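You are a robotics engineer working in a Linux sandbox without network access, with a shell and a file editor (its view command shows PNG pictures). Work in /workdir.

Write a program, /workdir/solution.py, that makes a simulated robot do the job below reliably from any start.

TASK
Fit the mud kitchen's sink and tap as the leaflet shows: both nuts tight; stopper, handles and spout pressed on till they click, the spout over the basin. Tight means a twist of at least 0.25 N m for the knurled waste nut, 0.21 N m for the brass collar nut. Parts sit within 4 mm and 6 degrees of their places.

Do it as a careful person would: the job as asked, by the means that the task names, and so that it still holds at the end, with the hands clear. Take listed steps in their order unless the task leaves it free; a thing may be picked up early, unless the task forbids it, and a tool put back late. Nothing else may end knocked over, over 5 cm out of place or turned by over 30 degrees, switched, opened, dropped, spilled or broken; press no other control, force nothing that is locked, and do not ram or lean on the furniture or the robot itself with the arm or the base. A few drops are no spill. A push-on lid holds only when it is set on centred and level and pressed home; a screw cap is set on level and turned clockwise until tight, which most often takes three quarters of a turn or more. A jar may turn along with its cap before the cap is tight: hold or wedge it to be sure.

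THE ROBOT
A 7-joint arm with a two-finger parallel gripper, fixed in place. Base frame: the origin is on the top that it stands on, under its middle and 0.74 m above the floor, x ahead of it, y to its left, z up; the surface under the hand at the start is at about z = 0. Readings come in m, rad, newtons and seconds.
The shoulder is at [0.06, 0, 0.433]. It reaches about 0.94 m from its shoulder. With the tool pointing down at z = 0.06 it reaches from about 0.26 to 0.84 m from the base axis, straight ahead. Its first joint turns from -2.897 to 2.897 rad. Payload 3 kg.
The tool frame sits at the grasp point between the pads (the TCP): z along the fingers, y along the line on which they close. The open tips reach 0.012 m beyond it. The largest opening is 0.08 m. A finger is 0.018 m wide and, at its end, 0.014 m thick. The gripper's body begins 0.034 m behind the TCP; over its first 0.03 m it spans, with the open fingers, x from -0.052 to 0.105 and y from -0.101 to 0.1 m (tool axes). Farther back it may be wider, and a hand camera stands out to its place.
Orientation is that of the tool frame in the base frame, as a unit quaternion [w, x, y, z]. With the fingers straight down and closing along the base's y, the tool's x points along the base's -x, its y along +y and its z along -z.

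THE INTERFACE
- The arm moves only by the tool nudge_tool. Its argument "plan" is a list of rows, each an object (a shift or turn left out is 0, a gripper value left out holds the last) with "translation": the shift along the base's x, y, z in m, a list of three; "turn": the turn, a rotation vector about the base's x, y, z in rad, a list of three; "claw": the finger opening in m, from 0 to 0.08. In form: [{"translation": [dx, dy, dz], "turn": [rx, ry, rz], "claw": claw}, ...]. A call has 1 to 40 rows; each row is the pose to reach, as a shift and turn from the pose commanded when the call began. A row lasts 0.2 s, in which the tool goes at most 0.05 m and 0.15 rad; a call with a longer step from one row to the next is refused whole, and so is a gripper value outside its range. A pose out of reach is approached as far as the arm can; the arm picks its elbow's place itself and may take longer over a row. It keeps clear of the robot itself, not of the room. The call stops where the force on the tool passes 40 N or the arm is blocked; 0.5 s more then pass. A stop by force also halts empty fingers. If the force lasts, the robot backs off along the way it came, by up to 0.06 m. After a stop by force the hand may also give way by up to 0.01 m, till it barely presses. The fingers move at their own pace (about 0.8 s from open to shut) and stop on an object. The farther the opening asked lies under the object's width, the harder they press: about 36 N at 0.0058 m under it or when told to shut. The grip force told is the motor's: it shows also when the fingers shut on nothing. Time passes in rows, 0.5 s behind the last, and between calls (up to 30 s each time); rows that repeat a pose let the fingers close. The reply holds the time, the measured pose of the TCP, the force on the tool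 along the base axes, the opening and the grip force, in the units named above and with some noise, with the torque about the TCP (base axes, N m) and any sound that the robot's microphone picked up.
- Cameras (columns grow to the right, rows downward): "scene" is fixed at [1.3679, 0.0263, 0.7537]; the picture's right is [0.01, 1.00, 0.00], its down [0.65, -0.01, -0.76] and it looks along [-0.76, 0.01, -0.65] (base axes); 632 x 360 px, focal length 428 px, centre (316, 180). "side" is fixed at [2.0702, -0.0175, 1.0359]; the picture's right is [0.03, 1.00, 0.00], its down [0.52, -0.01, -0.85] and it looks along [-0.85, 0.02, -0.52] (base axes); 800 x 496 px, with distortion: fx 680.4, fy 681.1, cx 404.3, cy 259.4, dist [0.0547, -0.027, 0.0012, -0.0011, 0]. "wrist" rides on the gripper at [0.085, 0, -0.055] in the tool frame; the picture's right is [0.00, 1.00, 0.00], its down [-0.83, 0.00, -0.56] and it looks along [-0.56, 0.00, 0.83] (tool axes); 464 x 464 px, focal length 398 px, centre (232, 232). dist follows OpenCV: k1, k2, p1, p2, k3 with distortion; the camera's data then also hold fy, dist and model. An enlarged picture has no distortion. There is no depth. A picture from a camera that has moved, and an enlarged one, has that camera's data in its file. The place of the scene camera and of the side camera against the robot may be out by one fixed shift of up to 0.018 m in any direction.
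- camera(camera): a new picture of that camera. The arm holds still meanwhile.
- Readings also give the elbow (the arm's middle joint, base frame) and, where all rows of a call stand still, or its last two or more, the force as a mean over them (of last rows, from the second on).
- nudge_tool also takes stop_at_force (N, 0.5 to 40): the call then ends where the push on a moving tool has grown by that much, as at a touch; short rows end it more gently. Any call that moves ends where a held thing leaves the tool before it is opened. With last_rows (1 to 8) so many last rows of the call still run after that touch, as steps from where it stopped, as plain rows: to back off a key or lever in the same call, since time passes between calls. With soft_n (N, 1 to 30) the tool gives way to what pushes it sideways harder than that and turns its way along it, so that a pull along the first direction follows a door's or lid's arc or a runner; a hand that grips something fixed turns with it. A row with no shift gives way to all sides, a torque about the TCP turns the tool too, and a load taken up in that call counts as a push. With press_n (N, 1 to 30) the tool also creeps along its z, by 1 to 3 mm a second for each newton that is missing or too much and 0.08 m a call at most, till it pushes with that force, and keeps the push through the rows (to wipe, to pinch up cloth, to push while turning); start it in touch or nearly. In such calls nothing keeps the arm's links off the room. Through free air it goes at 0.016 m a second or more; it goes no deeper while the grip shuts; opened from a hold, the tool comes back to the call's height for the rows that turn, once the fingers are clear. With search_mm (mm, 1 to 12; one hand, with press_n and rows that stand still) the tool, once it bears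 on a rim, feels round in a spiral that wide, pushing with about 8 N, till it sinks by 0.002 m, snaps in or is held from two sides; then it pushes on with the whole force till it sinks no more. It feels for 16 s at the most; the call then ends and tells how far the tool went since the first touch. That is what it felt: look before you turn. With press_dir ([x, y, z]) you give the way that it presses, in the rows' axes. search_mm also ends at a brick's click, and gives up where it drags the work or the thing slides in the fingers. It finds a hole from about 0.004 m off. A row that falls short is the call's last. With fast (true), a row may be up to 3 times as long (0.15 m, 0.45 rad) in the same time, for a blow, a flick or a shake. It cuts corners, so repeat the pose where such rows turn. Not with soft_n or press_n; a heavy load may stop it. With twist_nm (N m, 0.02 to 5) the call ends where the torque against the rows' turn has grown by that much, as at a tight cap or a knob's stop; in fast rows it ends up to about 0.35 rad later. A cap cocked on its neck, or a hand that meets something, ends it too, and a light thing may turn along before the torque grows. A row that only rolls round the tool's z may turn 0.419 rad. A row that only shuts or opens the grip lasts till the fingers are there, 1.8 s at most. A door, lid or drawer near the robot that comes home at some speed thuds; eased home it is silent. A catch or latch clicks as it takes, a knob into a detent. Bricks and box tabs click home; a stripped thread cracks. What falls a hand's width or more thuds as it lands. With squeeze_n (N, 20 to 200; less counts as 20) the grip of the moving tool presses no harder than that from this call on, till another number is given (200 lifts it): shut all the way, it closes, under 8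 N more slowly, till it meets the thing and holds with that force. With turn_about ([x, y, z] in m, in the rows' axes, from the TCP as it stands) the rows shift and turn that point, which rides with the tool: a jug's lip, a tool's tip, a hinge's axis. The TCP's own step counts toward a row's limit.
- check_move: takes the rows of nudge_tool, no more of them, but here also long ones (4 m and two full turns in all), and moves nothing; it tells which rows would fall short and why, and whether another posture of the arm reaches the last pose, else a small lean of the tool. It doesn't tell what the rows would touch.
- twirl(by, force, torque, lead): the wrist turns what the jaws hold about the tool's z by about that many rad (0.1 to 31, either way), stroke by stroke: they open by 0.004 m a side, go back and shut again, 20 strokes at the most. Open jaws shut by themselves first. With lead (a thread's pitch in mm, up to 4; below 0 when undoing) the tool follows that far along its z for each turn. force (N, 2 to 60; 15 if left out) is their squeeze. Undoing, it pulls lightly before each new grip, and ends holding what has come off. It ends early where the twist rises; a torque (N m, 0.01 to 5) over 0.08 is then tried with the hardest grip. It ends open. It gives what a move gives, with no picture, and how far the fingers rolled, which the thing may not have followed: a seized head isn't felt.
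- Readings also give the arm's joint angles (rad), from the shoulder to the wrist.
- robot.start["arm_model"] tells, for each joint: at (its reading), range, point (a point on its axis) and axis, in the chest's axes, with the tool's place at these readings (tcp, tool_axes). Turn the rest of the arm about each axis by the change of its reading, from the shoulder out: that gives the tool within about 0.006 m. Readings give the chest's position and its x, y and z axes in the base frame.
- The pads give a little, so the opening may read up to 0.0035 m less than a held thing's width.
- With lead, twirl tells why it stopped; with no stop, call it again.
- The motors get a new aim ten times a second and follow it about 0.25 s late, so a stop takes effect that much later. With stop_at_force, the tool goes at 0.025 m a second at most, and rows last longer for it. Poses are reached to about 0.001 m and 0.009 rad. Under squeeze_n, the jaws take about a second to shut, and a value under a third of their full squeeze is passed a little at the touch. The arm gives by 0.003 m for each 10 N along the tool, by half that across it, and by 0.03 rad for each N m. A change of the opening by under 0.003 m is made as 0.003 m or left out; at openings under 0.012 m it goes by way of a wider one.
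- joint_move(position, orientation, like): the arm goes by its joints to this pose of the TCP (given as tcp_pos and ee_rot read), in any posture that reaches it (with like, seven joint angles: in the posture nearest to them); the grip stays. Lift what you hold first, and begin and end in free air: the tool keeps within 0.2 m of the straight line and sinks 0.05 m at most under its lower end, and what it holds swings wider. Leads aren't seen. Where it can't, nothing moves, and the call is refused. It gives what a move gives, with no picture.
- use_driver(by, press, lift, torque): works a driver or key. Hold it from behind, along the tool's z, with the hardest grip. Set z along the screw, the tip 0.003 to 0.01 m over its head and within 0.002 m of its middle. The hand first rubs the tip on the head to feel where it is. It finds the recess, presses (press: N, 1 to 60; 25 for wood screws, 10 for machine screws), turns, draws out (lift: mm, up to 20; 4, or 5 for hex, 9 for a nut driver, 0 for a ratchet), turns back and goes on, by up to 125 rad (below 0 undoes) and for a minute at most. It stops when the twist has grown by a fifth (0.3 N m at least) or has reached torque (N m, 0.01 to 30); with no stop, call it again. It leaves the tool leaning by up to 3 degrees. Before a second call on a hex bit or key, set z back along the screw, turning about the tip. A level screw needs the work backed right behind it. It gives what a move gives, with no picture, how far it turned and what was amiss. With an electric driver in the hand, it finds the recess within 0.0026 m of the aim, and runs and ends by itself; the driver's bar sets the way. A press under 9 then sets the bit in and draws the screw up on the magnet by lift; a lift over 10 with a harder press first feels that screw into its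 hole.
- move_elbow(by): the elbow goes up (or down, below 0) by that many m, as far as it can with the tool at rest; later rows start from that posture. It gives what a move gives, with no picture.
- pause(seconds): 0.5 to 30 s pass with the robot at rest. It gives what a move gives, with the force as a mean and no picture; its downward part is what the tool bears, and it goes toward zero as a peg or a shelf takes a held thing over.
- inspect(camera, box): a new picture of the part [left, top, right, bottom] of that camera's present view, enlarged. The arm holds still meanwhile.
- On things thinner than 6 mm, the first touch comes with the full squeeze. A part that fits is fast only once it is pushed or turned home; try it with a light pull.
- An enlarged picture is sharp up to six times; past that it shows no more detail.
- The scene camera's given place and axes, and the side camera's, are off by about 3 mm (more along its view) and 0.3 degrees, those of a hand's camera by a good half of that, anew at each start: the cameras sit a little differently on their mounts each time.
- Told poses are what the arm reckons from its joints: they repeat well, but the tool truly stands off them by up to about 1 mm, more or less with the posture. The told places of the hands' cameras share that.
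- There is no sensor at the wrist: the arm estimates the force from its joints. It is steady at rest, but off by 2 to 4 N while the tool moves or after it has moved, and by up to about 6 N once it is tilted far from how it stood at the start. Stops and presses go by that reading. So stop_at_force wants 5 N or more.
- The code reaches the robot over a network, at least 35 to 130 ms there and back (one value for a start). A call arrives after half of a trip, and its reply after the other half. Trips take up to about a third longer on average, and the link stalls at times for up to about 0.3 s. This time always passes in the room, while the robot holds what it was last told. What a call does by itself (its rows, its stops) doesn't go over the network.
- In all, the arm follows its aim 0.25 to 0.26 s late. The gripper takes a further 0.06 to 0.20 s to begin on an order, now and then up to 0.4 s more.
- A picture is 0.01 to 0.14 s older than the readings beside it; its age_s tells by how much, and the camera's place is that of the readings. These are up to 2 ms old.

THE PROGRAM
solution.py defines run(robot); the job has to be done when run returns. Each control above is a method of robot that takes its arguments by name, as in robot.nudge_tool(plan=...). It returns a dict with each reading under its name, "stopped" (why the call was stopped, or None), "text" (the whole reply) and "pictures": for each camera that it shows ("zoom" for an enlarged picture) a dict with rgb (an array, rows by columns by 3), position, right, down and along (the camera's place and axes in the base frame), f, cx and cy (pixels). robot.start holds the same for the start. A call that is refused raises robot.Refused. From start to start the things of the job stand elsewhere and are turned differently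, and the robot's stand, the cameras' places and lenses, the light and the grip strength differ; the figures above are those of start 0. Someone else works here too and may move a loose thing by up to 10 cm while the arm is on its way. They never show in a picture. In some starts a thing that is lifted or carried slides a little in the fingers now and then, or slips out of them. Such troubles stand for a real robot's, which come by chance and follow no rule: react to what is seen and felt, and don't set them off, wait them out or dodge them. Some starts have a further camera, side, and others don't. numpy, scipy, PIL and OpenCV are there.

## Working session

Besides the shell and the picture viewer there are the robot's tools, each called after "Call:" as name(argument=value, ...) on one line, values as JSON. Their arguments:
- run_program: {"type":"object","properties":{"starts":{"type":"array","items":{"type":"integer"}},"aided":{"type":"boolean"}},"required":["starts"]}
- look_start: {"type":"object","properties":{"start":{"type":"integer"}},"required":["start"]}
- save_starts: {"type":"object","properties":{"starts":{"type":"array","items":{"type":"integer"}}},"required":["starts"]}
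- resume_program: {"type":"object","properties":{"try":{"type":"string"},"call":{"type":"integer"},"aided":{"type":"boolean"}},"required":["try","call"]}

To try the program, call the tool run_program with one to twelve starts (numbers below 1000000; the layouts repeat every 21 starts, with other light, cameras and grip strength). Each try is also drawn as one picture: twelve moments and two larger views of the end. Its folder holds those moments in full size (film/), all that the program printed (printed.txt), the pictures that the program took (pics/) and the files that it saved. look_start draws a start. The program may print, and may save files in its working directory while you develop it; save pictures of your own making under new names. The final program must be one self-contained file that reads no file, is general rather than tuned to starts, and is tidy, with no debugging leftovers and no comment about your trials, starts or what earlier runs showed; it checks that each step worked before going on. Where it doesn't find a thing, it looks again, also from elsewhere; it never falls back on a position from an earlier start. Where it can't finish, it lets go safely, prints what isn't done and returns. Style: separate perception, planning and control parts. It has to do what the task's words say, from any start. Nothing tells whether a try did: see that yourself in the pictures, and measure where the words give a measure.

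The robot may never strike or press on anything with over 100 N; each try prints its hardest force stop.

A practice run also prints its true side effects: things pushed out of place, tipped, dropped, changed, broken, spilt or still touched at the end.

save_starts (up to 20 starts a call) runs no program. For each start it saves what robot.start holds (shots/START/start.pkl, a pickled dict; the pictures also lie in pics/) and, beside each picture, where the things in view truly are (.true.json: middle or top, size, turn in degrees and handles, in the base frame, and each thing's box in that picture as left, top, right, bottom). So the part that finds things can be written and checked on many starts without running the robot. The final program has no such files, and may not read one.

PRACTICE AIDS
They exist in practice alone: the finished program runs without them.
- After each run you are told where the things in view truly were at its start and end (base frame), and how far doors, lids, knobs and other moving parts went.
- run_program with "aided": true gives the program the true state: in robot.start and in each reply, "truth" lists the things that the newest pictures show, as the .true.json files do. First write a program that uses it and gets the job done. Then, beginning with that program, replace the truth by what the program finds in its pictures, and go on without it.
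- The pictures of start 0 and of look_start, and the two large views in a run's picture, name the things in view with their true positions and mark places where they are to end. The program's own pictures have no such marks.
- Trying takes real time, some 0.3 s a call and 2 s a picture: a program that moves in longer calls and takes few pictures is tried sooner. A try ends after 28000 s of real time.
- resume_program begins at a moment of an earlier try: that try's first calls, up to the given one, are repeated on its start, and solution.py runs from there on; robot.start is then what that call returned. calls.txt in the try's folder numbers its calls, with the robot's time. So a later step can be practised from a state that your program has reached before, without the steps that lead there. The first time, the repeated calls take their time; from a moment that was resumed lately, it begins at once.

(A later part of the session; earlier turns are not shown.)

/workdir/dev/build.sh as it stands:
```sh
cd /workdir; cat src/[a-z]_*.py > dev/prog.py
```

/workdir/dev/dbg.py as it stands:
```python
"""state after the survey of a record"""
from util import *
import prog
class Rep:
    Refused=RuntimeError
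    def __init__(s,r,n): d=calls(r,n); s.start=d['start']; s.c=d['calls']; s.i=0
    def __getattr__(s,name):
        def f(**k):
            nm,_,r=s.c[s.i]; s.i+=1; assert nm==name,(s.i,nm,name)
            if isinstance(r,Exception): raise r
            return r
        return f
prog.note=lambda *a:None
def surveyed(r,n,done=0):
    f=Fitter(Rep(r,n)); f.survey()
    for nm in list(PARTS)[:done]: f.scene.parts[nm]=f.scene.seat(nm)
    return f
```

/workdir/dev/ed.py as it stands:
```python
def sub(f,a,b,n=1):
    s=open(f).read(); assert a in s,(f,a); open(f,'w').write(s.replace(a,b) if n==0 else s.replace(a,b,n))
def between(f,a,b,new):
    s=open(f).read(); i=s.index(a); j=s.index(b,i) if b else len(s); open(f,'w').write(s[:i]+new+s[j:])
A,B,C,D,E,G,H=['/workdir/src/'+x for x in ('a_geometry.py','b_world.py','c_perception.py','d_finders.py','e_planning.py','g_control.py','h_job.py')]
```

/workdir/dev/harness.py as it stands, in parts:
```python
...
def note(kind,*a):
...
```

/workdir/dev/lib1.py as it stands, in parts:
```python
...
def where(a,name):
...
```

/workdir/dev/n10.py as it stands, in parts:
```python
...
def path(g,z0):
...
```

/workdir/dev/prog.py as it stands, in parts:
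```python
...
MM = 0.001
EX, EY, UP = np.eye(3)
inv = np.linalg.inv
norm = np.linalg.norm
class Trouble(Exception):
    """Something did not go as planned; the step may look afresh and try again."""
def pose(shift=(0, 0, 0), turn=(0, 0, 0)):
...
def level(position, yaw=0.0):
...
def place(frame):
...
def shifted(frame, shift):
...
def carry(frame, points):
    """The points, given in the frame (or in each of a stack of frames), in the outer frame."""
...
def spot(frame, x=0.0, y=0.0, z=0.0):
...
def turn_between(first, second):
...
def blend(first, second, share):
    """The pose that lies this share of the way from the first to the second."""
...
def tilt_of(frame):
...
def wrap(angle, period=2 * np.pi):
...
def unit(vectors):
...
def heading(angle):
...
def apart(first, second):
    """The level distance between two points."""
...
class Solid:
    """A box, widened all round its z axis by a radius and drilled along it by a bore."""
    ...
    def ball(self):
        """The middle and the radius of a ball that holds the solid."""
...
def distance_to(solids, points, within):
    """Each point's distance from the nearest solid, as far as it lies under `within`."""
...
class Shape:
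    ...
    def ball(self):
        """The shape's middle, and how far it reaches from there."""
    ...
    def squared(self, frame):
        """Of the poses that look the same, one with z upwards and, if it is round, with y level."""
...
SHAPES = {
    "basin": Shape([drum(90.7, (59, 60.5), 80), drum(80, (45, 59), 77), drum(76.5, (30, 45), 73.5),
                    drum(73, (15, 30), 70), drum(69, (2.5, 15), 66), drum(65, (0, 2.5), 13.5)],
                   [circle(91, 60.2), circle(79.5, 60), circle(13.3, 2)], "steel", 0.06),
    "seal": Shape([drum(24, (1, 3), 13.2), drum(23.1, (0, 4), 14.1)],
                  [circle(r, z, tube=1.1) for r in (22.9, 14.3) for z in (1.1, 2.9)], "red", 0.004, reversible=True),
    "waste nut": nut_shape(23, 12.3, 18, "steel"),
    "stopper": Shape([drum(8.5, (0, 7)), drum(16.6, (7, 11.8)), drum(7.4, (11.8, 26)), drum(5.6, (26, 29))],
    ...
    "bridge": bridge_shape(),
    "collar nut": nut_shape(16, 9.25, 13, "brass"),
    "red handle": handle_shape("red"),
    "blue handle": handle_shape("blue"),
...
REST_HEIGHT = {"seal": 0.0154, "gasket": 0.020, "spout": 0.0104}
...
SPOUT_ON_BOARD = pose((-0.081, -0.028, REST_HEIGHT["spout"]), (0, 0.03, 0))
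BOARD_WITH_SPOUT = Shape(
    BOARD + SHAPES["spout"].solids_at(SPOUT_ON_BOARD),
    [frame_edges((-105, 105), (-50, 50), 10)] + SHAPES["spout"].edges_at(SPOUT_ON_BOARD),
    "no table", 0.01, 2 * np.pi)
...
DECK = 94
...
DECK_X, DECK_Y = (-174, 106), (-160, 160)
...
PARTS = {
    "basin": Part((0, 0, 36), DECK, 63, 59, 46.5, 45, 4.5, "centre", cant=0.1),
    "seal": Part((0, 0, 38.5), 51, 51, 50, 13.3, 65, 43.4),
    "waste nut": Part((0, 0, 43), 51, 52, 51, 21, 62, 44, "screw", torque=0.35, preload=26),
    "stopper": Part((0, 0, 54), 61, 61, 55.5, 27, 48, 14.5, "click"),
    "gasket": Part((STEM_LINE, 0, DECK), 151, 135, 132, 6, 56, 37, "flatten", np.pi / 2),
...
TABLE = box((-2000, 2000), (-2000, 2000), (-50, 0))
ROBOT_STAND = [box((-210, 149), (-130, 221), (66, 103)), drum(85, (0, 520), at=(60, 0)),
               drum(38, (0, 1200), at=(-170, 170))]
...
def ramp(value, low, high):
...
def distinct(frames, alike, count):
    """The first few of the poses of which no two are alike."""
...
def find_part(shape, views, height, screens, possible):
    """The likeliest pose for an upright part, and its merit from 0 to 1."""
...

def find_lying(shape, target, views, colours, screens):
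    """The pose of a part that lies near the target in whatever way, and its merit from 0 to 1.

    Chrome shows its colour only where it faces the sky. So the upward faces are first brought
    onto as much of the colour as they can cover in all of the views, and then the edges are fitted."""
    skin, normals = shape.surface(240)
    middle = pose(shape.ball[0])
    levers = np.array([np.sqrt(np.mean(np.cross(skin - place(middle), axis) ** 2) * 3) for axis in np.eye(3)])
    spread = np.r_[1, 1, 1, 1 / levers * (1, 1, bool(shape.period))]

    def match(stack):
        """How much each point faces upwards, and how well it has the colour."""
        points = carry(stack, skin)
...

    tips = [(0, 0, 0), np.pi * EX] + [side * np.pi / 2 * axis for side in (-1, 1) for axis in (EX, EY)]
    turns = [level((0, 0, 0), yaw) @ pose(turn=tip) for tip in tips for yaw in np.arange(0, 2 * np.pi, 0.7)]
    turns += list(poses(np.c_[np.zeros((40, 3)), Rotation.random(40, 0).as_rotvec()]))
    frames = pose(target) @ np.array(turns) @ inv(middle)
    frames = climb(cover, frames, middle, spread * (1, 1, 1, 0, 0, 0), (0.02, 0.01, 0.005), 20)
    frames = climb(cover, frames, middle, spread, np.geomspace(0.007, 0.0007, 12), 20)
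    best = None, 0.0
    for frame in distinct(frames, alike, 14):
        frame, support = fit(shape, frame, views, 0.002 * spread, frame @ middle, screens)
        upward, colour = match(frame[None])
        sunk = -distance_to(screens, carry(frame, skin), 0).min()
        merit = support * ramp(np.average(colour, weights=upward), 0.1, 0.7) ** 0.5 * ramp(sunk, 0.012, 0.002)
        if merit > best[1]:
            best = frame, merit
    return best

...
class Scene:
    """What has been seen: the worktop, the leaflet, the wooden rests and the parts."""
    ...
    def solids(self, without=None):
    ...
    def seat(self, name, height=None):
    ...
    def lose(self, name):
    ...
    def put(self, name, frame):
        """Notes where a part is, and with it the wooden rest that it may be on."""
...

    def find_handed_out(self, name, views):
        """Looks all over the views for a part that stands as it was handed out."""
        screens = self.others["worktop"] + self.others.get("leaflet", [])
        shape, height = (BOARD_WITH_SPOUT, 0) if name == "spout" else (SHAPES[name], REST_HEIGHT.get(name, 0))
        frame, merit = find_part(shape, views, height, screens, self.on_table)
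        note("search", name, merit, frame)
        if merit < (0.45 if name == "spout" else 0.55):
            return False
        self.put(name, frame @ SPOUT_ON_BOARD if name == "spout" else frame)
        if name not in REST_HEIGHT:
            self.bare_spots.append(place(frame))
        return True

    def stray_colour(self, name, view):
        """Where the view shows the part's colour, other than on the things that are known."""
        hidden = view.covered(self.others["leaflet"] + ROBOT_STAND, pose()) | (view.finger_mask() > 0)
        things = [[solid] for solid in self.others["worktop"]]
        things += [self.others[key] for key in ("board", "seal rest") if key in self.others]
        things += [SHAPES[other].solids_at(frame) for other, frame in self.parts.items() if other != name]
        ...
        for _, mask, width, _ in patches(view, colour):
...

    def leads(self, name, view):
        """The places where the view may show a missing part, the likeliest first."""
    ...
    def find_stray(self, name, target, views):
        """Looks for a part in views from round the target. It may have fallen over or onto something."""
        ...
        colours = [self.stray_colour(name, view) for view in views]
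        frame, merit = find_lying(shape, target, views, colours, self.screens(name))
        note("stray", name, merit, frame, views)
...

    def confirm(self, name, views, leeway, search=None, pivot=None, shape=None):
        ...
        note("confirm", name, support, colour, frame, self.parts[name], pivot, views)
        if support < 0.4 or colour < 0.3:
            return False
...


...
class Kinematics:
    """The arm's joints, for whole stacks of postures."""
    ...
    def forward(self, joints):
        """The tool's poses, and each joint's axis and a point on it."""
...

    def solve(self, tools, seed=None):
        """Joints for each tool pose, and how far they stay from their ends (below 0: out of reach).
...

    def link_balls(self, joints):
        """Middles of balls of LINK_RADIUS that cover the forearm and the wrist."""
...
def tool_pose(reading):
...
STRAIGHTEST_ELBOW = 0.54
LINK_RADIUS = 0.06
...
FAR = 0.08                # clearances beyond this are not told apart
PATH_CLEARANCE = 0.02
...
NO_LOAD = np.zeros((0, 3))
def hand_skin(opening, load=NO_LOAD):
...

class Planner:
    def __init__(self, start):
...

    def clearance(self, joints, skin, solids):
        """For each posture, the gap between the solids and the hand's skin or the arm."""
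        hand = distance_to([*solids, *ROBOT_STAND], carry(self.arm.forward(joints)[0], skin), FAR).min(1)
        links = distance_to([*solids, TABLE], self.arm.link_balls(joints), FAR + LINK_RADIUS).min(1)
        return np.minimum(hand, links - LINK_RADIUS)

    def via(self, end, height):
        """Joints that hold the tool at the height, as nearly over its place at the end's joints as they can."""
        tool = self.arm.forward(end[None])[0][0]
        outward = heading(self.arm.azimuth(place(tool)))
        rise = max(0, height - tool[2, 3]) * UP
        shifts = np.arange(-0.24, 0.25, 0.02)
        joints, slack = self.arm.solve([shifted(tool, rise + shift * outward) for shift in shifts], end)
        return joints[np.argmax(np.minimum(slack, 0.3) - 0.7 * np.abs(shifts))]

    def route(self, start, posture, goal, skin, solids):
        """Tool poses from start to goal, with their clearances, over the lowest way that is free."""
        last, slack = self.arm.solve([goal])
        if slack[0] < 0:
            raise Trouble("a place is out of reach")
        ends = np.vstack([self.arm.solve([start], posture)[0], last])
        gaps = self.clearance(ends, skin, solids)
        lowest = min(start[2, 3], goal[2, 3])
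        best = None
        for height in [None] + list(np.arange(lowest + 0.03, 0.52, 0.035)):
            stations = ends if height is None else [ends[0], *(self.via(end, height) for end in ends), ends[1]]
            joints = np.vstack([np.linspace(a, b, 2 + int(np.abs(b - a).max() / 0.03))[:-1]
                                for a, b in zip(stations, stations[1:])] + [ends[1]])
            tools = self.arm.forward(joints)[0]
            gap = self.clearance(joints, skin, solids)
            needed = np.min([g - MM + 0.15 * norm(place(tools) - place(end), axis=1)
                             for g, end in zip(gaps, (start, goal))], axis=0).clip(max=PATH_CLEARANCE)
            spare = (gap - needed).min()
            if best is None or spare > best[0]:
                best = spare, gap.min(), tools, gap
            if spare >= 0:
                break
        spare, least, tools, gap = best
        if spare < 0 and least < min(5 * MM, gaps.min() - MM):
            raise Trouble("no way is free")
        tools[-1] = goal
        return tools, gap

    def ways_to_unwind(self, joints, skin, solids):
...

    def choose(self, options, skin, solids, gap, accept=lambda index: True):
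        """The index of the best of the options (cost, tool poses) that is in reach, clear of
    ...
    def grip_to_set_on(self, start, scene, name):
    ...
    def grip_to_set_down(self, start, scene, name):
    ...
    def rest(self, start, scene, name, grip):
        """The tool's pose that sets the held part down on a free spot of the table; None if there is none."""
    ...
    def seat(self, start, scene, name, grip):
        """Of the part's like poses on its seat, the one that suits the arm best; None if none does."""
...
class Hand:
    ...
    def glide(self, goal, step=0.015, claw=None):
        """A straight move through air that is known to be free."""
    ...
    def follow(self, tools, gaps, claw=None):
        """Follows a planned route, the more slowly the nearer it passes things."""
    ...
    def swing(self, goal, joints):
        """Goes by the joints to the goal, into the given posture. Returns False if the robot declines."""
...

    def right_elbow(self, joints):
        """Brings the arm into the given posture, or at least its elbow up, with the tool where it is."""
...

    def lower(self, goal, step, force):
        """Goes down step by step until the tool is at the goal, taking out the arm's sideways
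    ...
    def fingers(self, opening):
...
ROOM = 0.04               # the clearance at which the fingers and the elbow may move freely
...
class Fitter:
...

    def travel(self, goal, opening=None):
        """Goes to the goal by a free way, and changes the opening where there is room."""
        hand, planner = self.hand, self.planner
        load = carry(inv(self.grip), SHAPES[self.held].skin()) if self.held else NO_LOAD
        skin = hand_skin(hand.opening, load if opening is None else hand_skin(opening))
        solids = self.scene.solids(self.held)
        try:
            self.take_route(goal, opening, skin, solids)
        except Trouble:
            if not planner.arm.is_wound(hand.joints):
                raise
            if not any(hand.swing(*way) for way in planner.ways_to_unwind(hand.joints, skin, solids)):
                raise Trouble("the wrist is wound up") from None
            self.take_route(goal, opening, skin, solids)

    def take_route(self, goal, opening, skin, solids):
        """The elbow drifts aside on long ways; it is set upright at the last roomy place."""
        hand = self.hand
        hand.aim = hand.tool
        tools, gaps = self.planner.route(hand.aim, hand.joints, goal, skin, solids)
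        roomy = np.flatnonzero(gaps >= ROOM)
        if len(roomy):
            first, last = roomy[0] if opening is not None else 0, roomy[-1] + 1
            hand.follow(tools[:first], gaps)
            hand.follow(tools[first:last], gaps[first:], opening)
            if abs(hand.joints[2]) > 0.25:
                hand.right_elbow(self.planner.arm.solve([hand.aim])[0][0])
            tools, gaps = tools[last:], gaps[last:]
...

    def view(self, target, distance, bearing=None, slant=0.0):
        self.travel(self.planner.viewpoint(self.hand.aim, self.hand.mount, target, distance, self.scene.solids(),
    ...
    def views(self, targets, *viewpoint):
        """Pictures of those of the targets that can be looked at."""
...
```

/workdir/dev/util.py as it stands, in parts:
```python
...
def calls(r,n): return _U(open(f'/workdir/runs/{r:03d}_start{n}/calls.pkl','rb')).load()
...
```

View /workdir/runs/051_start2/film.png

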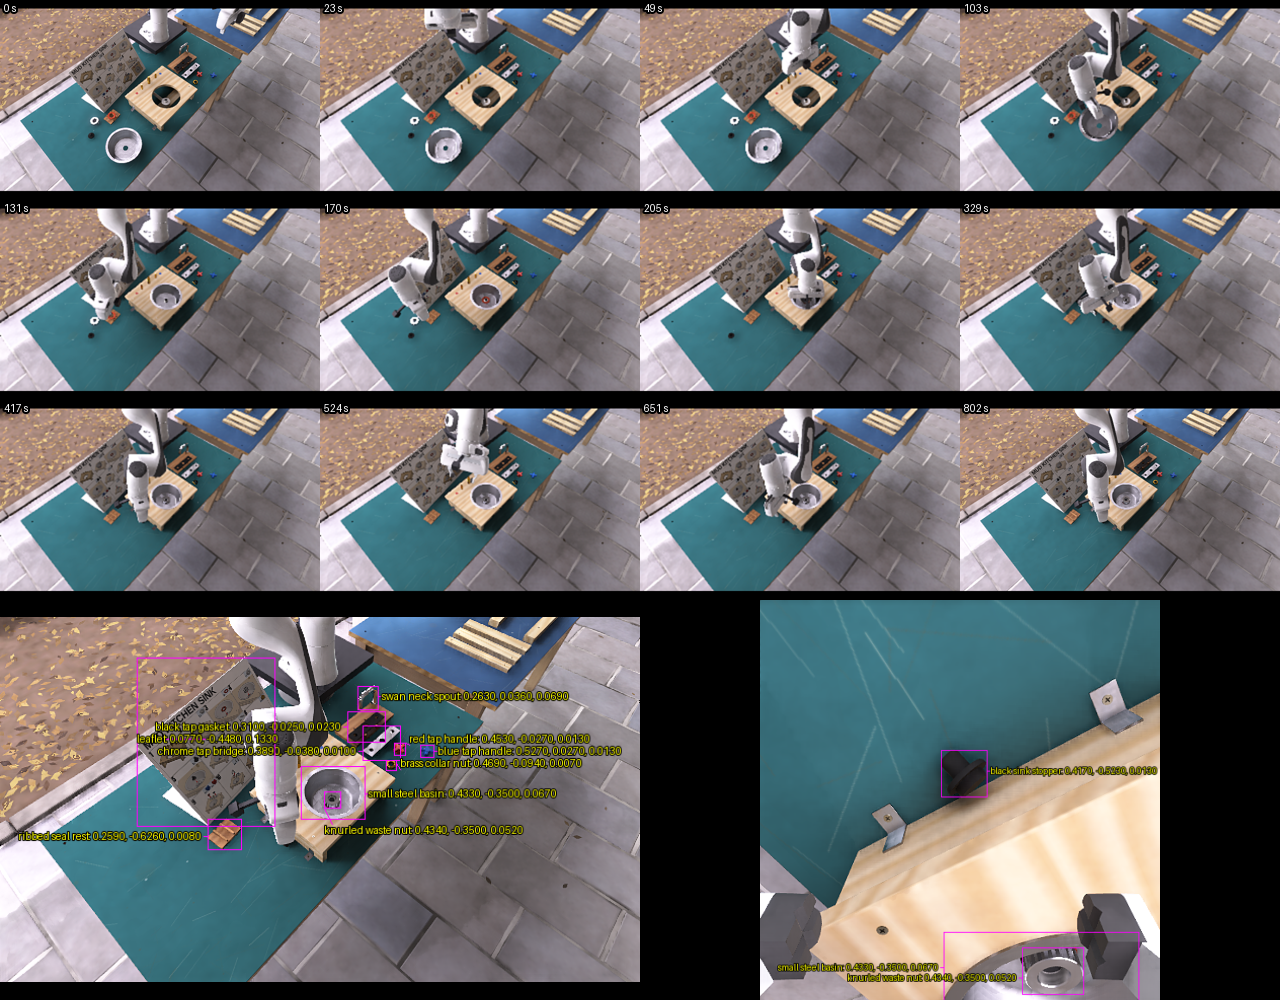

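```bash
cd /workdir/dev; cat > q21.py <<'E'
from util import *
ok=[];bad=[]
for r,n in ((51,18),(51,17),(51,12),(47,12),(47,13),(47,15)):
    d=calls(r,n); K=Kinematics(d['start']); last=d['start']
    for i,(nm,k,rep) in enumerate(d['calls']):
        if nm=='joint_move':
            a=np.array(last['joint angles']); b=np.array(k['like']); P=place(K.forward(np.linspace(a,b,40))[0])
            u=P[-1]-P[0]; t=np.clip((P-P[0])@u/max(u@u,1e-9),0,1); dev=norm(P-P[0]-t[:,None]*u,axis=1).max(); sink=min(P[0,2],P[-1,2])-P[:,2].min()
            sl=np.minimum(a-K.limits[:,0],K.limits[:,1]-a).min()
            row=(r,n,i+1,round(dev,3),round(sink,3),round(sl,3),round(np.abs(b-a).max(),2))
            if isinstance(rep,dict): ok.append(row+(round(rep['clock']-last['clock'],1),round(np.abs(np.array(rep['joint angles'])-b).max(),2)))
            else: bad.append(row)
        if isinstance(rep,dict) and 'joint angles' in rep: last=rep
print(len(ok),len(bad))
print('ok, largest'); [print(*x) for x in sorted(ok,key=lambda x:-x[6])[:14]]
print('refused, smallest'); [print(*x) for x in sorted(bad,key=lambda x:x[3]+3*x[4])[:22]]
E
python q21.py; grep -h -m2 -A3 "check" /workdir/runs/048*/say.txt | head -10 | cut -c1-300; grep -n "check_move" *.py | head
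```

```text
253 118
ok, largest
51 17 1290 0.103 0.083 0.187 2.22 4.6 0.03
51 17 765 0.163 0.111 0.384 1.74 4.1 0.08
47 15 154 0.025 0.0 0.307 1.36 2.7 0.37
51 18 131 0.042 0.035 0.695 1.09 2.6 0.01
51 17 1198 0.025 0.0 0.354 0.97 2.3 0.04
51 17 314 0.024 0.0 0.358 0.96 2.3 0.04
51 17 1464 0.019 0.0 0.201 0.96 2.4 0.01
51 17 192 0.022 0.0 0.379 0.95 2.3 0.05
51 17 858 0.022 0.0 0.356 0.94 2.2 0.04
51 17 939 0.019 0.0 0.201 0.94 2.3 0.01
51 17 1563 0.022 0.0 0.356 0.93 2.3 0.04
51 17 1383 0.021 0.0 0.354 0.92 2.3 0.04
51 17 661 0.02 0.0 0.354 0.9 2.2 0.04
51 17 188 0.02 0.0 0.234 0.89 2.2 0.0
refused, smallest
51 17 1278 0.025 0.021 0.51 1.21
51 17 753 0.03 0.026 0.494 1.29
51 18 231 0.111 0.002 0.007 2.86
51 18 232 0.111 0.002 0.007 2.85
51 18 237 0.111 0.002 0.007 2.86
51 18 241 0.111 0.002 0.007 2.85
51 18 247 0.111 0.002 0.007 2.85
51 18 251 0.111 0.002 0.007 2.85
51 18 255 0.111 0.002 0.007 3.47
51 17 212 0.034 0.029 0.499 1.31
51 18 197 0.088 0.014 -0.002 2.86
51 18 199 0.088 0.014 -0.002 2.86
51 18 202 0.088 0.014 -0.002 2.86
51 18 207 0.088 0.014 -0.002 2.86
51 18 213 0.088 0.014 -0.002 2.86
51 18 217 0.088 0.014 -0.002 2.86
51 18 221 0.088 0.014 -0.002 2.86
51 18 235 0.142 0.0 0.007 2.86
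51 18 236 0.142 0.0 0.007 2.85
51 18 243 0.142 0.0 0.007 2.86
51 18 244 0.142 0.0 0.007 2.85
51 18 249 0.142 0.0 0.007 2.85
e7.py:1:"""probe the robot's own-body limit with check_move"""
e7.py:14:        try: r=tap.check_move(plan=h.rows(tools))
```

```bash
cd /workdir/dev; cat e7.py | head -30; ls ../runs | tail -22; python - <<'E'
from util import *
import os
for f in sorted(glob.glob('/workdir/runs/04[4-8]_start*/calls.pkl')):
    r,n=f.split('/')[3].split('_start'); d=calls(int(r),int(n))
    c=[x for x in d['calls'] if x[0]=='check_move']
    if c:
        print(f,len(c)); seen=set()
        for x in c:
            t=x[2]['text'] if isinstance(x[2],dict) else str(x[2])
            if t[:25] not in seen and len(seen)<4: seen.add(t[:25]); print(list(x[2]) if isinstance(x[2],dict) else '',repr(t[:700]))
E
```

```text
"""probe the robot's own-body limit with check_move"""
def body(tap):
    f=Fitter(tap); h=f.hand; rg=np.random.default_rng(0); out=[]
    f.travel(hand_down((0.25,0.33,0.34),0.0),0.056)
    skin=hand_skin(0.056)
    for k in range(70):
        yaw=rg.choice([0,np.pi])+rg.uniform(-0.35,0.8)*(1 if k%2 else 0.3); lean=rg.choice([0,0.2,0.4,0.6,0.8])*rg.choice([-1,1])
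        for _ in range(200):
            p=np.array([rg.uniform(0.03,0.27),rg.uniform(0.15,0.34),0.026]); T=hand_down(p,yaw,lean)
            d=distance_to(ROBOT_STAND,carry(T,skin),0.05).min(); j,sl=f.planner.arm.solve([T,T@pose(-0.08*UP)])
            if -0.008<d<0.012 and sl.min()>0.05: break
        else: continue
        tools=[shifted(T@pose(-0.09*UP),0.1*UP)]+[T@pose(-b*UP) for b in np.arange(0.09,-0.001,-0.003)]
        try: r=tap.check_move(plan=h.rows(tools))
        except Exception as e: say('refused',e); continue
        out.append((tools,r['text']))
        if k<4: say(r['text'])
    _pk.dump(out,open('probe.pkl','wb'))
def run(robot): devrun(robot,body)
042_start10
042_start11
042_start3
042_start7
042_start8
042_start9
043_start1
043_start12
044_start12
045_start12
046_start0
047_start12
047_start13
047_start15
047_start17
048_start12
049_start12
050_start17
051_start12
051_start17
051_start18
051_start2
/workdir/runs/044_start12/calls.pkl 70
['stopped', 'text', 'would fall short', 'pictures'] "would fall short: row 31, 32 (row 31: the arm would meet the robot's body; short by 0.006 m and 0.0 rad; no clear posture reaches the last pose from here; it does with the tool turned by [-0.157, 0.192, 0.105] rad about the base axes)"
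['stopped', 'text', 'would fall short', 'pictures'] 'would fall short: row 1, 2, 3, 4, 5, 6, 7, 8, 9, 10, 11, 12, 13, 14, 15, 16, 17, 18, 19, 20, 21, 22, 23, 24, 25, 26, 27, 28, 29, 30, 31, 32 (row 1: joint 4, 7 at its end (1 is at the shoulder); short by 0.03 m and 0.07 rad; no clear posture reaches the last pose from here; it does with the tool turned by [-0.192, 0.157, -0.07] rad about the base axes)'
['stopped', 'text', 'every row is in reach', 'pictures'] 'every row is in reach'
['stopped', 'text', 'would fall short', 'pictures'] "would fall short: row 24, 25, 26, 27, 28, 29, 30, 31, 32 (row 24: the arm would meet the robot's body; short by 0.003 m and 0.0 rad; no clear posture reaches the last pose from here; it does with the tool turned by [-0.175, 0.192, 0.0] rad about the base axes)"
```

```bash
cd /workdir/dev; cat > q22.py <<'E'
from util import *
def data(runs):
    out=[]
    for r,n in runs:
        d=calls(r,n); K=Kinematics(d['start']); last=d['start']
        for i,(nm,k,rep) in enumerate(d['calls']):
            if nm=='nudge_tool' and isinstance(rep,dict) and len(k)==1 and len(k['plan'])>=8 and not rep['stopped']:
                T0=tool_pose(last); tools=[]
                for row in k['plan']:
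                    T=pose(turn=row['turn'])@T0; T[:3,3]=place(T0)+row['translation']; tools.append(T)
                out.append((K,(r,n,i+1),np.array(last['joint angles']),T0,tools,np.array(rep['joint angles'])))
            if isinstance(rep,dict) and 'joint angles' in rep: last=rep
    return out
def track(K,q,T0,tools,W=np.ones(7),damp=1e-3,rot=1.0,k=0,rest=None,sub=2):
    q=q.copy(); prev=T0
    for T1 in tools:
        for s in range(1,sub+1):
            T=blend(prev,T1,s/sub)
            for it in range(3):
                F,ax,pt=K.forward(q[None]); F,ax,pt=F[0],ax[0],pt[0]
                e=np.r_[place(T)-place(F),rot*turn_between(F,T)]
                J=np.c_[np.cross(ax,place(F)-pt),rot*ax].T
                P=(W[:,None]*J.T)@np.linalg.inv(J@(W[:,None]*J.T)+damp*np.eye(6))
                dq=P@e
                if k and it==0: dq+=(np.eye(7)-P@J)@(k*(rest(q)-q))
                q=np.clip(q+dq,K.limits[:,0],K.limits[:,1])
        prev=T1
    return q
if __name__=='__main__':
    D=data([(51,18),(51,12),(47,15)]); print(len(D))
    for K,id_,q0,T0,tools,q1 in D[:22]+[x for x in D if x[1]==(51,18,195)]:
        q=track(K,q0,T0,tools); print(id_,len(tools),'q3 %.2f -> %.2f model %.2f'%(q0[2],q1[2],q[2]),'err',np.round(q-q1,2))
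E
python q22.py
```

```text
143
(51, 18, 2) 17 q3 0.04 -> 0.44 model 0.47 err [-0.03  0.    0.03 -0.   -0.    0.    0.01]
(51, 18, 6) 8 q3 0.08 -> -0.11 model -0.12 err [ 0.01  0.   -0.01 -0.   -0.    0.   -0.  ]
(51, 18, 9) 11 q3 -0.11 -> -0.34 model -0.34 err [ 0.01  0.   -0.   -0.   -0.    0.   -0.  ]
(51, 18, 13) 14 q3 -0.05 -> -0.17 model -0.20 err [ 0.01  0.   -0.03 -0.01  0.02  0.    0.  ]
(51, 18, 16) 11 q3 -0.17 -> -0.24 model -0.21 err [-0.02  0.    0.02  0.   -0.   -0.   -0.01]
(51, 18, 19) 10 q3 -0.24 -> 0.13 model 0.11 err [ 0.02  0.01 -0.03 -0.   -0.    0.    0.01]
(51, 18, 22) 11 q3 0.13 -> -0.24 model -0.21 err [-0.03  0.    0.02 -0.    0.01  0.   -0.01]
(51, 18, 25) 14 q3 -0.24 -> -0.18 model -0.17 err [-0.01 -0.    0.01 -0.    0.    0.   -0.  ]
(51, 18, 31) 21 q3 -0.06 -> -0.21 model -0.19 err [-0.02  0.    0.02 -0.    0.    0.   -0.01]
(51, 18, 32) 13 q3 -0.21 -> -0.19 model -0.18 err [-0.01 -0.    0.01 -0.    0.   -0.    0.  ]
(51, 18, 35) 13 q3 -0.19 -> -0.04 model -0.07 err [ 0.03  0.   -0.04 -0.01  0.05  0.01 -0.03]
(51, 18, 48) 12 q3 -0.02 -> 0.16 model 0.15 err [ 0.01  0.   -0.01 -0.01  0.    0.01 -0.  ]
(51, 18, 63) 12 q3 0.15 -> 0.10 model 0.09 err [ 0.01 -0.   -0.02  0.    0.02 -0.01 -0.01]
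(51, 18, 74) 23 q3 0.10 -> 0.10 model 0.11 err [-0.    0.    0.   -0.   -0.02  0.01  0.02]
(51, 18, 89) 19 q3 0.14 -> 0.19 model 0.20 err [-0.01 -0.01  0.01  0.01 -0.02 -0.01  0.01]
(51, 18, 100) 22 q3 0.18 -> 0.17 model 0.17 err [-0. -0.  0.  0.  0. -0. -0.]
(51, 18, 118) 23 q3 -0.02 -> 0.04 model 0.05 err [-0.01 -0.    0.01  0.   -0.02 -0.    0.01]
(51, 18, 130) 23 q3 0.04 -> 0.83 model 0.83 err [ 0.01 -0.   -0.   -0.    0.02 -0.   -0.02]
(51, 18, 142) 26 q3 0.05 -> -0.10 model -0.12 err [ 0.02  0.   -0.02  0.    0.01 -0.01 -0.01]
(51, 18, 182) 40 q3 -0.06 -> 0.01 model -0.00 err [ 0.02  0.   -0.02  0.   -0.01 -0.01  0.  ]
(51, 18, 195) 34 q3 -0.03 -> -1.37 model -1.48 err [-0.32 -0.62 -0.11  0.11  2.48  1.27 -1.08]
(51, 18, 227) 16 q3 -1.49 -> -0.96 model -1.10 err [ 0.1   0.1  -0.15  0.03  0.22 -0.   -0.2 ]
(51, 18, 195) 34 q3 -0.03 -> -1.37 model -1.48 err [-0.32 -0.62 -0.11  0.11  2.48  1.27 -1.08]
```

```bash
cd /workdir/dev; python - <<'E'
from ed import *
between(E,'    def solve(self, tools, seed=None):','    def link_balls','''    def correction(self, joints, tools, elbow_free):
        """The least change of the joints that takes them to the tool poses, and the poses' errors."""
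        reached, axes, points = self.forward(joints)
        turn = Rotation.from_matrix(tools[:, :3, :3] @ np.swapaxes(reached[:, :3, :3], 1, 2)).as_rotvec()
        error = np.c_[place(tools) - place(reached), turn]
        slopes = np.concatenate([np.cross(axes, place(reached)[:, None] - points), axes], 2)
        slopes[:, 2] *= elbow_free
        step = slopes @ np.linalg.solve(np.swapaxes(slopes, 1, 2) @ slopes + 2e-4 * np.eye(6), error[..., None])
        return step[..., 0] / np.maximum(1, np.abs(step).max(1) / 0.4), np.abs(error).max(1)

    def slack(self, joints):
        """How far each posture stays from the joints' ends."""
        slack = np.minimum(joints - self.limits[:, 0], self.limits[:, 1] - joints)
        return np.minimum(slack.min(1), joints[:, 3] - STRAIGHTEST_ELBOW)

    def solve(self, tools, seed=None):
        """Joints for each tool pose, and their slack (below 0: out of reach).

        They are the ones nearest to the seed, or else the ones with the elbow upright."""
        tools = np.asarray(tools)
        azimuth = self.azimuth(place(tools) - 0.21 * tools[:, :3, 2])
        middle = self.limits[6].mean() if seed is None else seed[6]
        roll = middle + wrap(azimuth - np.arctan2(-tools[:, 0, 1], tools[:, 1, 1]) - middle)
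        joints = np.c_[azimuth, np.tile([0.4, 0, 2.0, 0, 0.8], (len(tools), 1)), roll]
        if seed is not None:
            joints[:] = seed
        for _ in range(30):
            step, error = self.correction(joints, tools, False)
            if error.max() < 1e-4:
                break
            joints += step
        joints[:, 6] = middle + wrap(joints[:, 6] - middle)
        return joints, np.where(error < 5e-4, self.slack(joints), -1.0)

    def strays(self, postures):
        """Whether the arm leaves the postures when it is only told where the tool is in them.

        It then moves its joints as little as it can, and a nearly straight wrist flips over."""
        joints = postures[:1].copy()
        for posture, tool in zip(postures, self.forward(postures)[0]):
            joints += self.correction(joints, tool[None], True)[0]
            if np.abs(joints - posture).max() > 0.9 or self.slack(joints) < min(0, self.slack(posture[None]) - 0.02):
                return True
        return False

''')
between(E,'    def route(self','    def choose(','''    def route(self, start, posture, goal, skin, solids):
        """Postures from start to goal, with their clearances, over the lowest way that is free."""
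        last, slack = self.arm.solve([goal])
        if slack[0] < 0:
            raise Trouble("a place is out of reach")
        ends = np.vstack([self.arm.solve([start], posture)[0], last])
        gaps = self.clearance(ends, skin, solids)
        lowest = min(start[2, 3], goal[2, 3])
        best = None
        for height in [None] + list(np.arange(lowest + 0.03, 0.52, 0.035)):
            stations = ends if height is None else [ends[0], *(self.via(end, height) for end in ends), ends[1]]
            joints = np.vstack([np.linspace(a, b, 2 + int(np.abs(b - a).max() / 0.03))[:-1]
                                for a, b in zip(stations, stations[1:])] + [ends[1]])
            points = place(self.arm.forward(joints)[0])
            gap = self.clearance(joints, skin, solids)
            needed = np.min([g - MM + 0.15 * norm(points - place(end), axis=1)
                             for g, end in zip(gaps, (start, goal))], axis=0).clip(max=PATH_CLEARANCE)
            spare = (gap - needed).min()
            if best is None or spare > best[0]:
                best = spare, joints, gap
            if spare >= 0:
                break
        spare, joints, gap = best
        if spare < 0 and gap.min() < min(5 * MM, gaps.min() - MM):
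            raise Trouble("no way is free")
        return joints, gap

''')
sub(E,'''class Planner:''','''def hops(postures):
    """The indices that cut a route into short pieces, each of them straight in the joints."""
    bends = 1 + np.flatnonzero(np.abs(np.diff(postures, 2, axis=0)).max(1) > 1e-6)
    corners = [0, *bends, len(postures) - 1]
    return [round(index) for first, last in zip(corners, corners[1:])
            for index in np.linspace(first, last, 2 + (last - first) // 16)[1:]]


class Planner:''')
between(H,'    def travel(','    def view(','''    def travel(self, goal, opening=None):
        """Goes to the goal by a free way, and changes the opening where there is room."""
        hand, arm = self.hand, self.planner.arm
        load = carry(inv(self.grip), SHAPES[self.held].skin()) if self.held else NO_LOAD
        skin = hand_skin(hand.opening, load if opening is None else hand_skin(opening))
        hand.aim = hand.tool
        postures, gaps = self.planner.route(hand.aim, hand.joints, goal, skin, self.scene.solids(self.held))
        tools = arm.forward(postures)[0]
        tools[-1] = goal
        roomy = np.flatnonzero(gaps >= ROOM)
        if arm.strays(postures):
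            for index in hops(postures):
                if not hand.swing(tools[index], postures[index]):
                    hand.glide(tools[index])
        elif len(roomy):
            first, last = roomy[0] if opening is not None else 0, roomy[-1] + 1
            hand.follow(tools[:first], gaps)
            hand.follow(tools[first:last], gaps[first:], opening)
            if abs(hand.joints[2] - postures[last - 1, 2]) > 0.25:      # the elbow has drifted aside
                hand.swing(hand.aim, postures[last - 1])
            hand.follow(tools[last:], gaps[last:])
        else:
            hand.follow(tools, gaps)
        if opening is not None:
            hand.fingers(opening)

''')
between(G,'    def right_elbow','    def lower(','')
E
sh build.sh; cat > q24.py <<'E'
from dbg import *
import time
d=calls(51,18)['calls']; f=surveyed(51,18,4); sc,pl=f.scene,f.planner
r=d[192][2]; T=tool_pose(r); q=np.array(r['joint angles'])
g=inv(sc.parts['gasket'])@shifted(T,-0.04*UP); seat=pl.seat(T,sc,'gasket',g); goal=shifted(seat,0.034*UP)@g
skin=hand_skin(0.037,carry(inv(g),SHAPES['gasket'].skin()))
t=time.time(); P,gaps=pl.route(T,q,goal,skin,sc.solids('gasket')); print(time.time()-t,len(P)); t=time.time(); print(pl.arm.strays(P),time.time()-t)
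for i in [0]+hops(P): print(i,P[i],place(pl.arm.forward(P[i][None])[0][0]),round(gaps[i],3))
E
python q24.py
```

```text
3.71445369720459 120
False 0.026989221572875977
0 [-0.56  0.47 -0.03  2.78 -2.14  0.22 -2.65] [ 0.25 -0.09  0.07] 0.01
14 [-0.52  0.22 -0.03  2.88 -1.72  0.31 -3.04] [ 0.29 -0.11  0.12] 0.046
29 [-0.47 -0.05 -0.03  2.99 -1.27  0.4  -3.46] [ 0.3  -0.13  0.17] 0.072
44 [-0.42 -0.32 -0.03  3.1  -0.82  0.49 -3.87] [ 0.29 -0.12  0.21] 0.066
58 [-0.37 -0.58 -0.03  3.21 -0.4   0.57 -4.26] [ 0.27 -0.1   0.24] 0.047
72 [-0.52 -0.44 -0.02  3.07 -0.25  0.6  -3.85] [ 0.29 -0.15  0.25] 0.08
85 [-0.65 -0.31 -0.01  2.94 -0.1   0.63 -3.46] [ 0.3  -0.19  0.25] 0.08
98 [-0.79 -0.18 -0.01  2.81  0.04  0.65 -3.08] [ 0.3  -0.24  0.25] 0.08
112 [-0.93 -0.04  0.    2.68  0.19  0.68 -2.67] [ 0.3  -0.3   0.24] 0.079
119 [-0.92  0.15  0.    2.67  0.26  0.5  -2.73] [ 0.3  -0.3   0.17] 0.016
```

```bash
cd /workdir/dev; python - <<'E'
from ed import *
between(E,'    def via(self','    def route(self','''    def via(self, end, height):
        """Joints that hold the tool at the height, as nearly over its place at the end's joints as they can."""
        tool = self.arm.forward(end[None])[0][0]
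        outward = heading(self.arm.azimuth(place(tool)))
        rise = max(0, height - tool[2, 3]) * UP
        shifts = np.arange(-0.24, 0.25, 0.02)
        tools = np.array([shifted(tool, rise + shift * outward) for shift in shifts])
        margins = np.array([0.1, 0.1, 0.1, 0.15, 0.3, 0.15, 0.3])
        low, high = self.arm.limits[:, 0] + margins, self.arm.limits[:, 1] - margins
        low[3] = STRAIGHTEST_ELBOW + margins[3]
        joints = self.arm.solve(tools, end)[0].clip(low, high)
        missed = norm(place(self.arm.forward(joints)[0]) - place(tools), axis=1)
        return joints[np.argmin(np.abs(shifts) + 10 * missed)]

''')
E
sh build.sh; python q24.py
```

```text
3.525632619857788 95
False 0.020781517028808594
0 [-0.56  0.47 -0.03  2.78 -2.14  0.22 -2.65] [ 0.25 -0.09  0.07] 0.01
15 [-0.51  0.27 -0.03  2.8  -1.69  0.33 -2.83] [ 0.31 -0.13  0.11] 0.028
30 [-0.47  0.07 -0.03  2.83 -1.25  0.43 -3.  ] [ 0.34 -0.16  0.17] 0.068
45 [-0.42 -0.13 -0.03  2.86 -0.8   0.53 -3.17] [ 0.36 -0.17  0.23] 0.08
60 [-0.37 -0.33 -0.03  2.89 -0.36  0.63 -3.35] [ 0.36 -0.15  0.27] 0.08
72 [-0.66 -0.23 -0.01  2.78 -0.09  0.71 -2.99] [ 0.34 -0.23  0.27] 0.08
84 [-0.94 -0.14  0.    2.66  0.17  0.79 -2.64] [ 0.3  -0.3   0.27] 0.08
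94 [-0.92  0.15  0.    2.67  0.26  0.5  -2.73] [ 0.3  -0.3   0.17] 0.016
```

```bash
cd /workdir/dev; python - <<'E'
from ed import *
between(E,'    def strays(self','    def link_balls','''    def follow(self, postures):
        """The joints that the arm takes when it is only told where the tool is in these postures.

        It moves them as little as it can; so the elbow drifts, and a nearly straight wrist may flip over."""
        joints = [postures[0]]
        for tool in self.forward(postures[1:])[0]:
            joints.append(joints[-1] + self.correction(joints[-1][None], tool[None], True)[0][0])
        return np.array(joints)

''')
between(E,'    def clearance(self','    def via(self','''    def clearance(self, joints, skin, solids):
        """For each posture, the gap between the solids and the hand's skin or the arm."""
        hand = distance_to([*solids, *ROBOT_STAND], carry(self.arm.forward(joints)[0], skin), FAR).min(1)
        return np.minimum(hand, self.link_clearance(joints, solids))

    def link_clearance(self, joints, solids):
        return distance_to([*solids, TABLE], self.arm.link_balls(joints), FAR + LINK_RADIUS).min(1) - LINK_RADIUS

    def is_followed(self, postures, solids):
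        """Whether the arm keeps near enough to the postures when it is led by the tool."""
        joints = self.arm.follow(postures)
        return (np.abs(joints - postures).max() < 0.9 and self.arm.slack(joints).min() > 0
                and self.link_clearance(joints, solids).min() > 0.01)

''')
sub(H,'''        hand.aim = hand.tool
        postures, gaps = self.planner.route(hand.aim, hand.joints, goal, skin, self.scene.solids(self.held))
        tools = arm.forward(postures)[0]''','''        hand.aim, solids = hand.tool, self.scene.solids(self.held)
        postures, gaps = planner.route(hand.aim, hand.joints, goal, skin, solids)
        tools = planner.arm.forward(postures)[0]''')
sub(H,'hand, arm = self.hand, self.planner.arm','hand, planner = self.hand, self.planner')
sub(H,'if arm.strays(postures):','if not planner.is_followed(postures, solids):')
# standing candidates
sub(D,'def find_lying(shape, target, views, colours, screens):','def find_lying(shape, target, views, colours, screens, guesses):')
sub(D,'''onto as much of the colour as they can cover in all of the views, and then the edges are fitted."""''','''onto as much of the colour as they can cover in all of the views. Then the edges are fitted,
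    for the best of these poses and for the guesses."""''')
sub(D,'for frame in distinct(frames, alike, 14):','for frame in [*guesses, *distinct(frames, alike, 14)]:')
between(D,'    def find_handed_out','    def stray_colour','''    def find_standing(self, name, views, possible):
        """The likeliest pose for a part that stands as it was handed out, and its merit."""
        screens = self.others["worktop"] + self.others.get("leaflet", [])
        if name != "spout":
            return find_part(SHAPES[name], views, REST_HEIGHT.get(name, 0), screens, possible)
        board, merit = find_part(BOARD_WITH_SPOUT, views, 0, screens, possible)
        return None if board is None else board @ SPOUT_ON_BOARD, merit

    def find_handed_out(self, name, views):
        """Looks all over the views for a part that stands as it was handed out."""
        frame, merit = self.find_standing(name, views, self.on_table)
        note("search", name, merit, frame)
        if merit < (0.45 if name == "spout" else 0.55):
            return False
        self.put(name, frame)
        if name not in REST_HEIGHT:
            self.bare_spots.append(place(frame))
        return True

''')
sub(D,'''        frame, merit = find_lying(shape, target, views, colours, self.screens(name))''','''        standing, _ = self.find_standing(name, views, lambda points: apart(points, target) < 2 * shape.ball[1])
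        guesses = [] if standing is None else [standing]
        frame, merit = find_lying(shape, target, views, colours, self.screens(name), guesses)''')
E
sh build.sh; python q24.py 2>&1 | tail -2; cat > q25.py <<'E'
from dbg import *
import prog,time
f=surveyed(51,17); sc=f.scene; sc.lose('basin')
Vs={v.n:v for v in views(51,17,f.hand.mount)}; print(sorted(Vs)[:20])
prog.note=lambda k,nm,m,fr,*a: print(k,nm,round(m,2),None if fr is None else (np.round(place(fr)*1e3),round(tilt_of(fr),2),fr[2,2]))
print(sc.leads('basin',Vs[36]))
t=time.time(); print(sc.find_stray('basin',sc.leads('basin',Vs[36])[0],[Vs[i] for i in (40,43,47)]),time.time()-t)
E
python q25.py; python ov.py 51 12 354z r383 383z 386z
```

```text
                                                                                                                         ^^^^^^^^^^^^^
AttributeError: 'Kinematics' object has no attribute 'strays'
[4, 7, 10, 13, 16, 19, 24, 27, 31, 36, 40, 43, 47, 52, 55, 59, 63, 67, 70, 73]
[array([0.82, 0.21, 0.01]), array([0.67, 0.31, 0.06])]
stray basin 0.94 (array([827., 224.,   0.]), np.float64(0.01), np.float64(0.9999762473137213))
True 15.11938190460205
```

View /workdir/v.png

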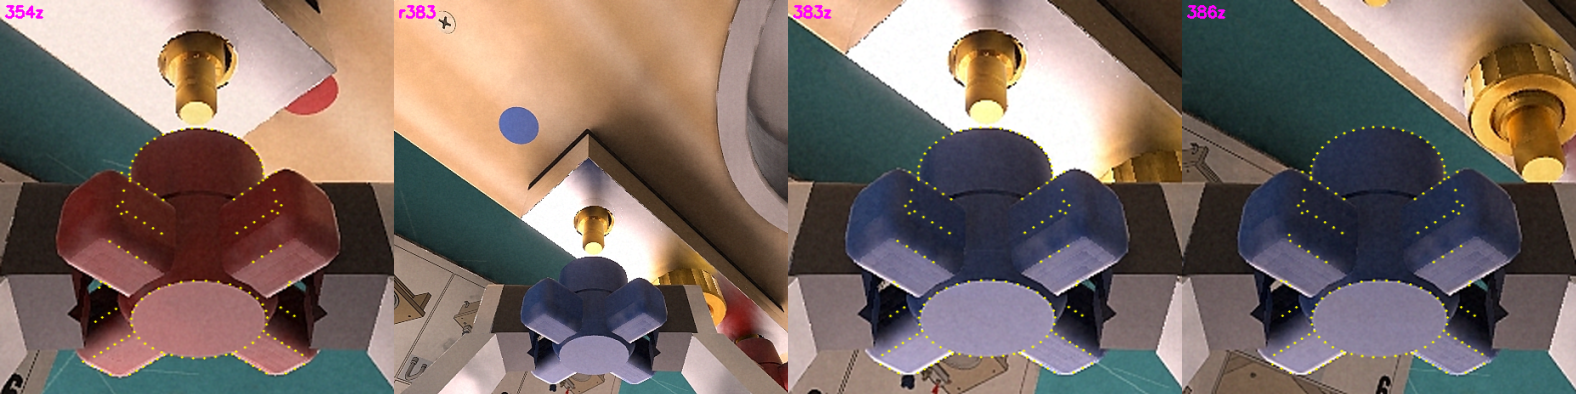

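```bash
cd /workdir/dev; python - <<'E'
from ed import *
sub(D,'if support < 0.4 or colour < 0.3:','if support < 0.4 or colour < 0.3 * ramp(support, 0.75, 0.55):     # glare may hide the colour')
E
sh build.sh; cat > q23.py <<'E'
from dbg import *
import time,os,copy
def scenes():
    if os.path.exists('scenes.pkl'): S=pickle.load(open('scenes.pkl','rb'))
    else:
        S={}
        for r,n in ((51,2),(51,18),(47,15),(41,7),(51,12),(47,17)):
            f=surveyed(r,n); sc=f.scene; S[n]=(calls(r,n)['start'],sc.worktop,sc.parts,{k:[(s.low,s.high,s.radius,s.bore,s.frame) for s in v] for k,v in sc.others.items()},sc.bare_spots)
        pickle.dump(S,open('scenes.pkl','wb'))
    return S
def make(S,n,name):
    st,W,parts,others,spots=S[n]; sc=Scene(); sc.worktop=W; sc.parts=dict(parts); sc.others={k:[Solid(*s) for s in v] for k,v in others.items()}; sc.bare_spots=spots
    for nm in list(PARTS)[:list(PARTS).index(name)]: sc.parts[nm]=sc.seat(nm)
    return sc,Planner(st),tool_pose(st)
REST={'seal':[0],'waste nut':[0,np.pi,np.pi/2],'stopper':[0,2.05,2.05,0.7],'collar nut':[0,np.pi,np.pi/2],'red handle':[0,np.pi,1.05,1.05],'gasket':[0],'bridge':[0,np.pi/2],'spout':[np.pi/2,-np.pi/2]}
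def drop(sc,name,rg,where):
    sh=SHAPES[name]; skin=sh.skin(3*MM); others=[s for s in sc.solids(name) if s is not TABLE]
    a,b=place(sc.parts[name]),place(sc.seat(name))
    for _ in range(300):
        R=level((0,0,0),rg.uniform(0,6.28))@pose(turn=rg.choice(REST[name])*EX)@level((0,0,0),np.pi/4*(name=='red handle'))
        p=a+rg.uniform(0,1.1)*(b-a)+np.r_[rg.normal(0,.04,2),0]; pts=carry(R,skin); T=shifted(R,p*(1,1,0)-pts.mean(0)*(1,1,0)-pts[:,2].min()*UP)
        x,y,_=carry(inv(sc.worktop),p[None])[0]/MM; ondeck=DECK_X[0]<x<DECK_X[1] and abs(y)<160
        if where=='deck':
            if not ondeck or np.hypot(x,y)<92: continue
            T=shifted(T,(DECK+.3)*MM*UP)
        elif ondeck: continue
        if distance_to(others,carry(T,skin),.01).min()<0: continue
        if where=='wall':
            u=unit((place(sc.worktop)-p)*(1,1,0))
            for _ in range(150):
                if distance_to(others,carry(shifted(T,MM*u),skin),.01).min()<0: break
                T=shifted(T,MM*u)
            else: continue
        return T
if __name__=='__main__':
    S=scenes(); rg=np.random.default_rng(int(sys.argv[1])); names=sys.argv[3].split(',') if len(sys.argv)>3 else list(REST)
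    for where in sys.argv[2].split(','):
      for name in names:
        out=[]; t=time.time()
        for n in S:
            sc,pl,start=make(S,n,name); T=drop(sc,name,rg,where)
            if T is None: continue
            sc.parts[name]=SHAPES[name].squared(T); r='on' if pl.grip_to_set_on(start,sc,name) is not None else 'dn' if pl.grip_to_set_down(start,sc,name) is not None else None
            m=spot(inv(sc.worktop)@T,*SHAPES[name].ball[0])/MM
            out.append(r or 'NO(%d %d,%d t%.1f r%.2f)'%(n,m[0],m[1],np.arccos(T[2,2]),apart(place(T),pl.arm.shoulder)))
        print(where,name,*out,'%.0fs'%(time.time()-t),flush=True)
E
python -c "import q23;q23.scenes()"; (python q23.py 0 wall > /tmp/a.txt &  python q23.py 1 table,deck > /tmp/b.txt; wait); cat /tmp/a.txt /tmp/b.txt
```

```text
wall seal NO(2 -94,-184 t0.0 r0.60) NO(18 -106,-184 t0.0 r0.60) NO(15 -110,-183 t0.0 r0.66) NO(7 -60,-184 t0.0 r0.59) NO(12 -198,-65 t0.0 r0.51) NO(17 -99,-184 t0.0 r0.65) 20s
wall waste nut on on dn on on on 24s
wall stopper dn on on dn on NO(17 -74,-177 t2.0 r0.65) 11s
wall collar nut on NO(18 55,171 t1.6 r0.46) on dn on NO(17 12,169 t1.6 r0.40) 26s
wall red handle dn dn dn dn dn dn 27s
wall gasket NO(2 -38,185 t0.0 r0.37) NO(18 -126,185 t0.0 r0.30) NO(15 -97,195 t0.0 r0.36) NO(12 -126,196 t0.0 r0.36) NO(17 -199,16 t0.0 r0.43) 66s
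wall bridge on dn dn dn dn dn 9s
wall spout dn on NO(15 -161,182 t1.6 r0.36) dn NO(12 -255,345 t1.6 r0.22) on 12s
table seal on NO(18 -62,-195 t0.0 r0.63) NO(15 -207,-153 t0.0 r0.59) on NO(12 -198,-124 t0.0 r0.57) NO(17 -88,-188 t0.0 r0.66) 15s
table waste nut dn on dn dn dn dn 27s
table stopper dn dn dn on dn dn 16s
table collar nut on dn on dn dn dn 21s
table red handle dn dn dn dn dn dn 18s
table gasket on NO(18 -149,190 t0.0 r0.27) NO(15 -110,211 t0.0 r0.34) NO(12 -86,206 t0.0 r0.39) 40s
table bridge NO(2 -68,226 t1.6 r0.34) dn on dn dn NO(17 -40,229 t1.6 r0.32) 10s
table spout on on dn NO(7 -256,272 t1.6 r0.16) NO(12 -169,551 t1.6 r0.34) on 8s
deck seal on on on on on on 6s
deck waste nut on dn on on on on 4s
deck stopper dn on dn on dn dn 18s
deck collar nut on dn on on dn dn 6s
deck red handle dn dn dn dn dn dn 21s
deck gasket on on on on on 5s
deck bridge dn dn on dn on 7s
deck spout NO(2 -139,55 t1.6 r0.45) on on dn on dn 16s
```

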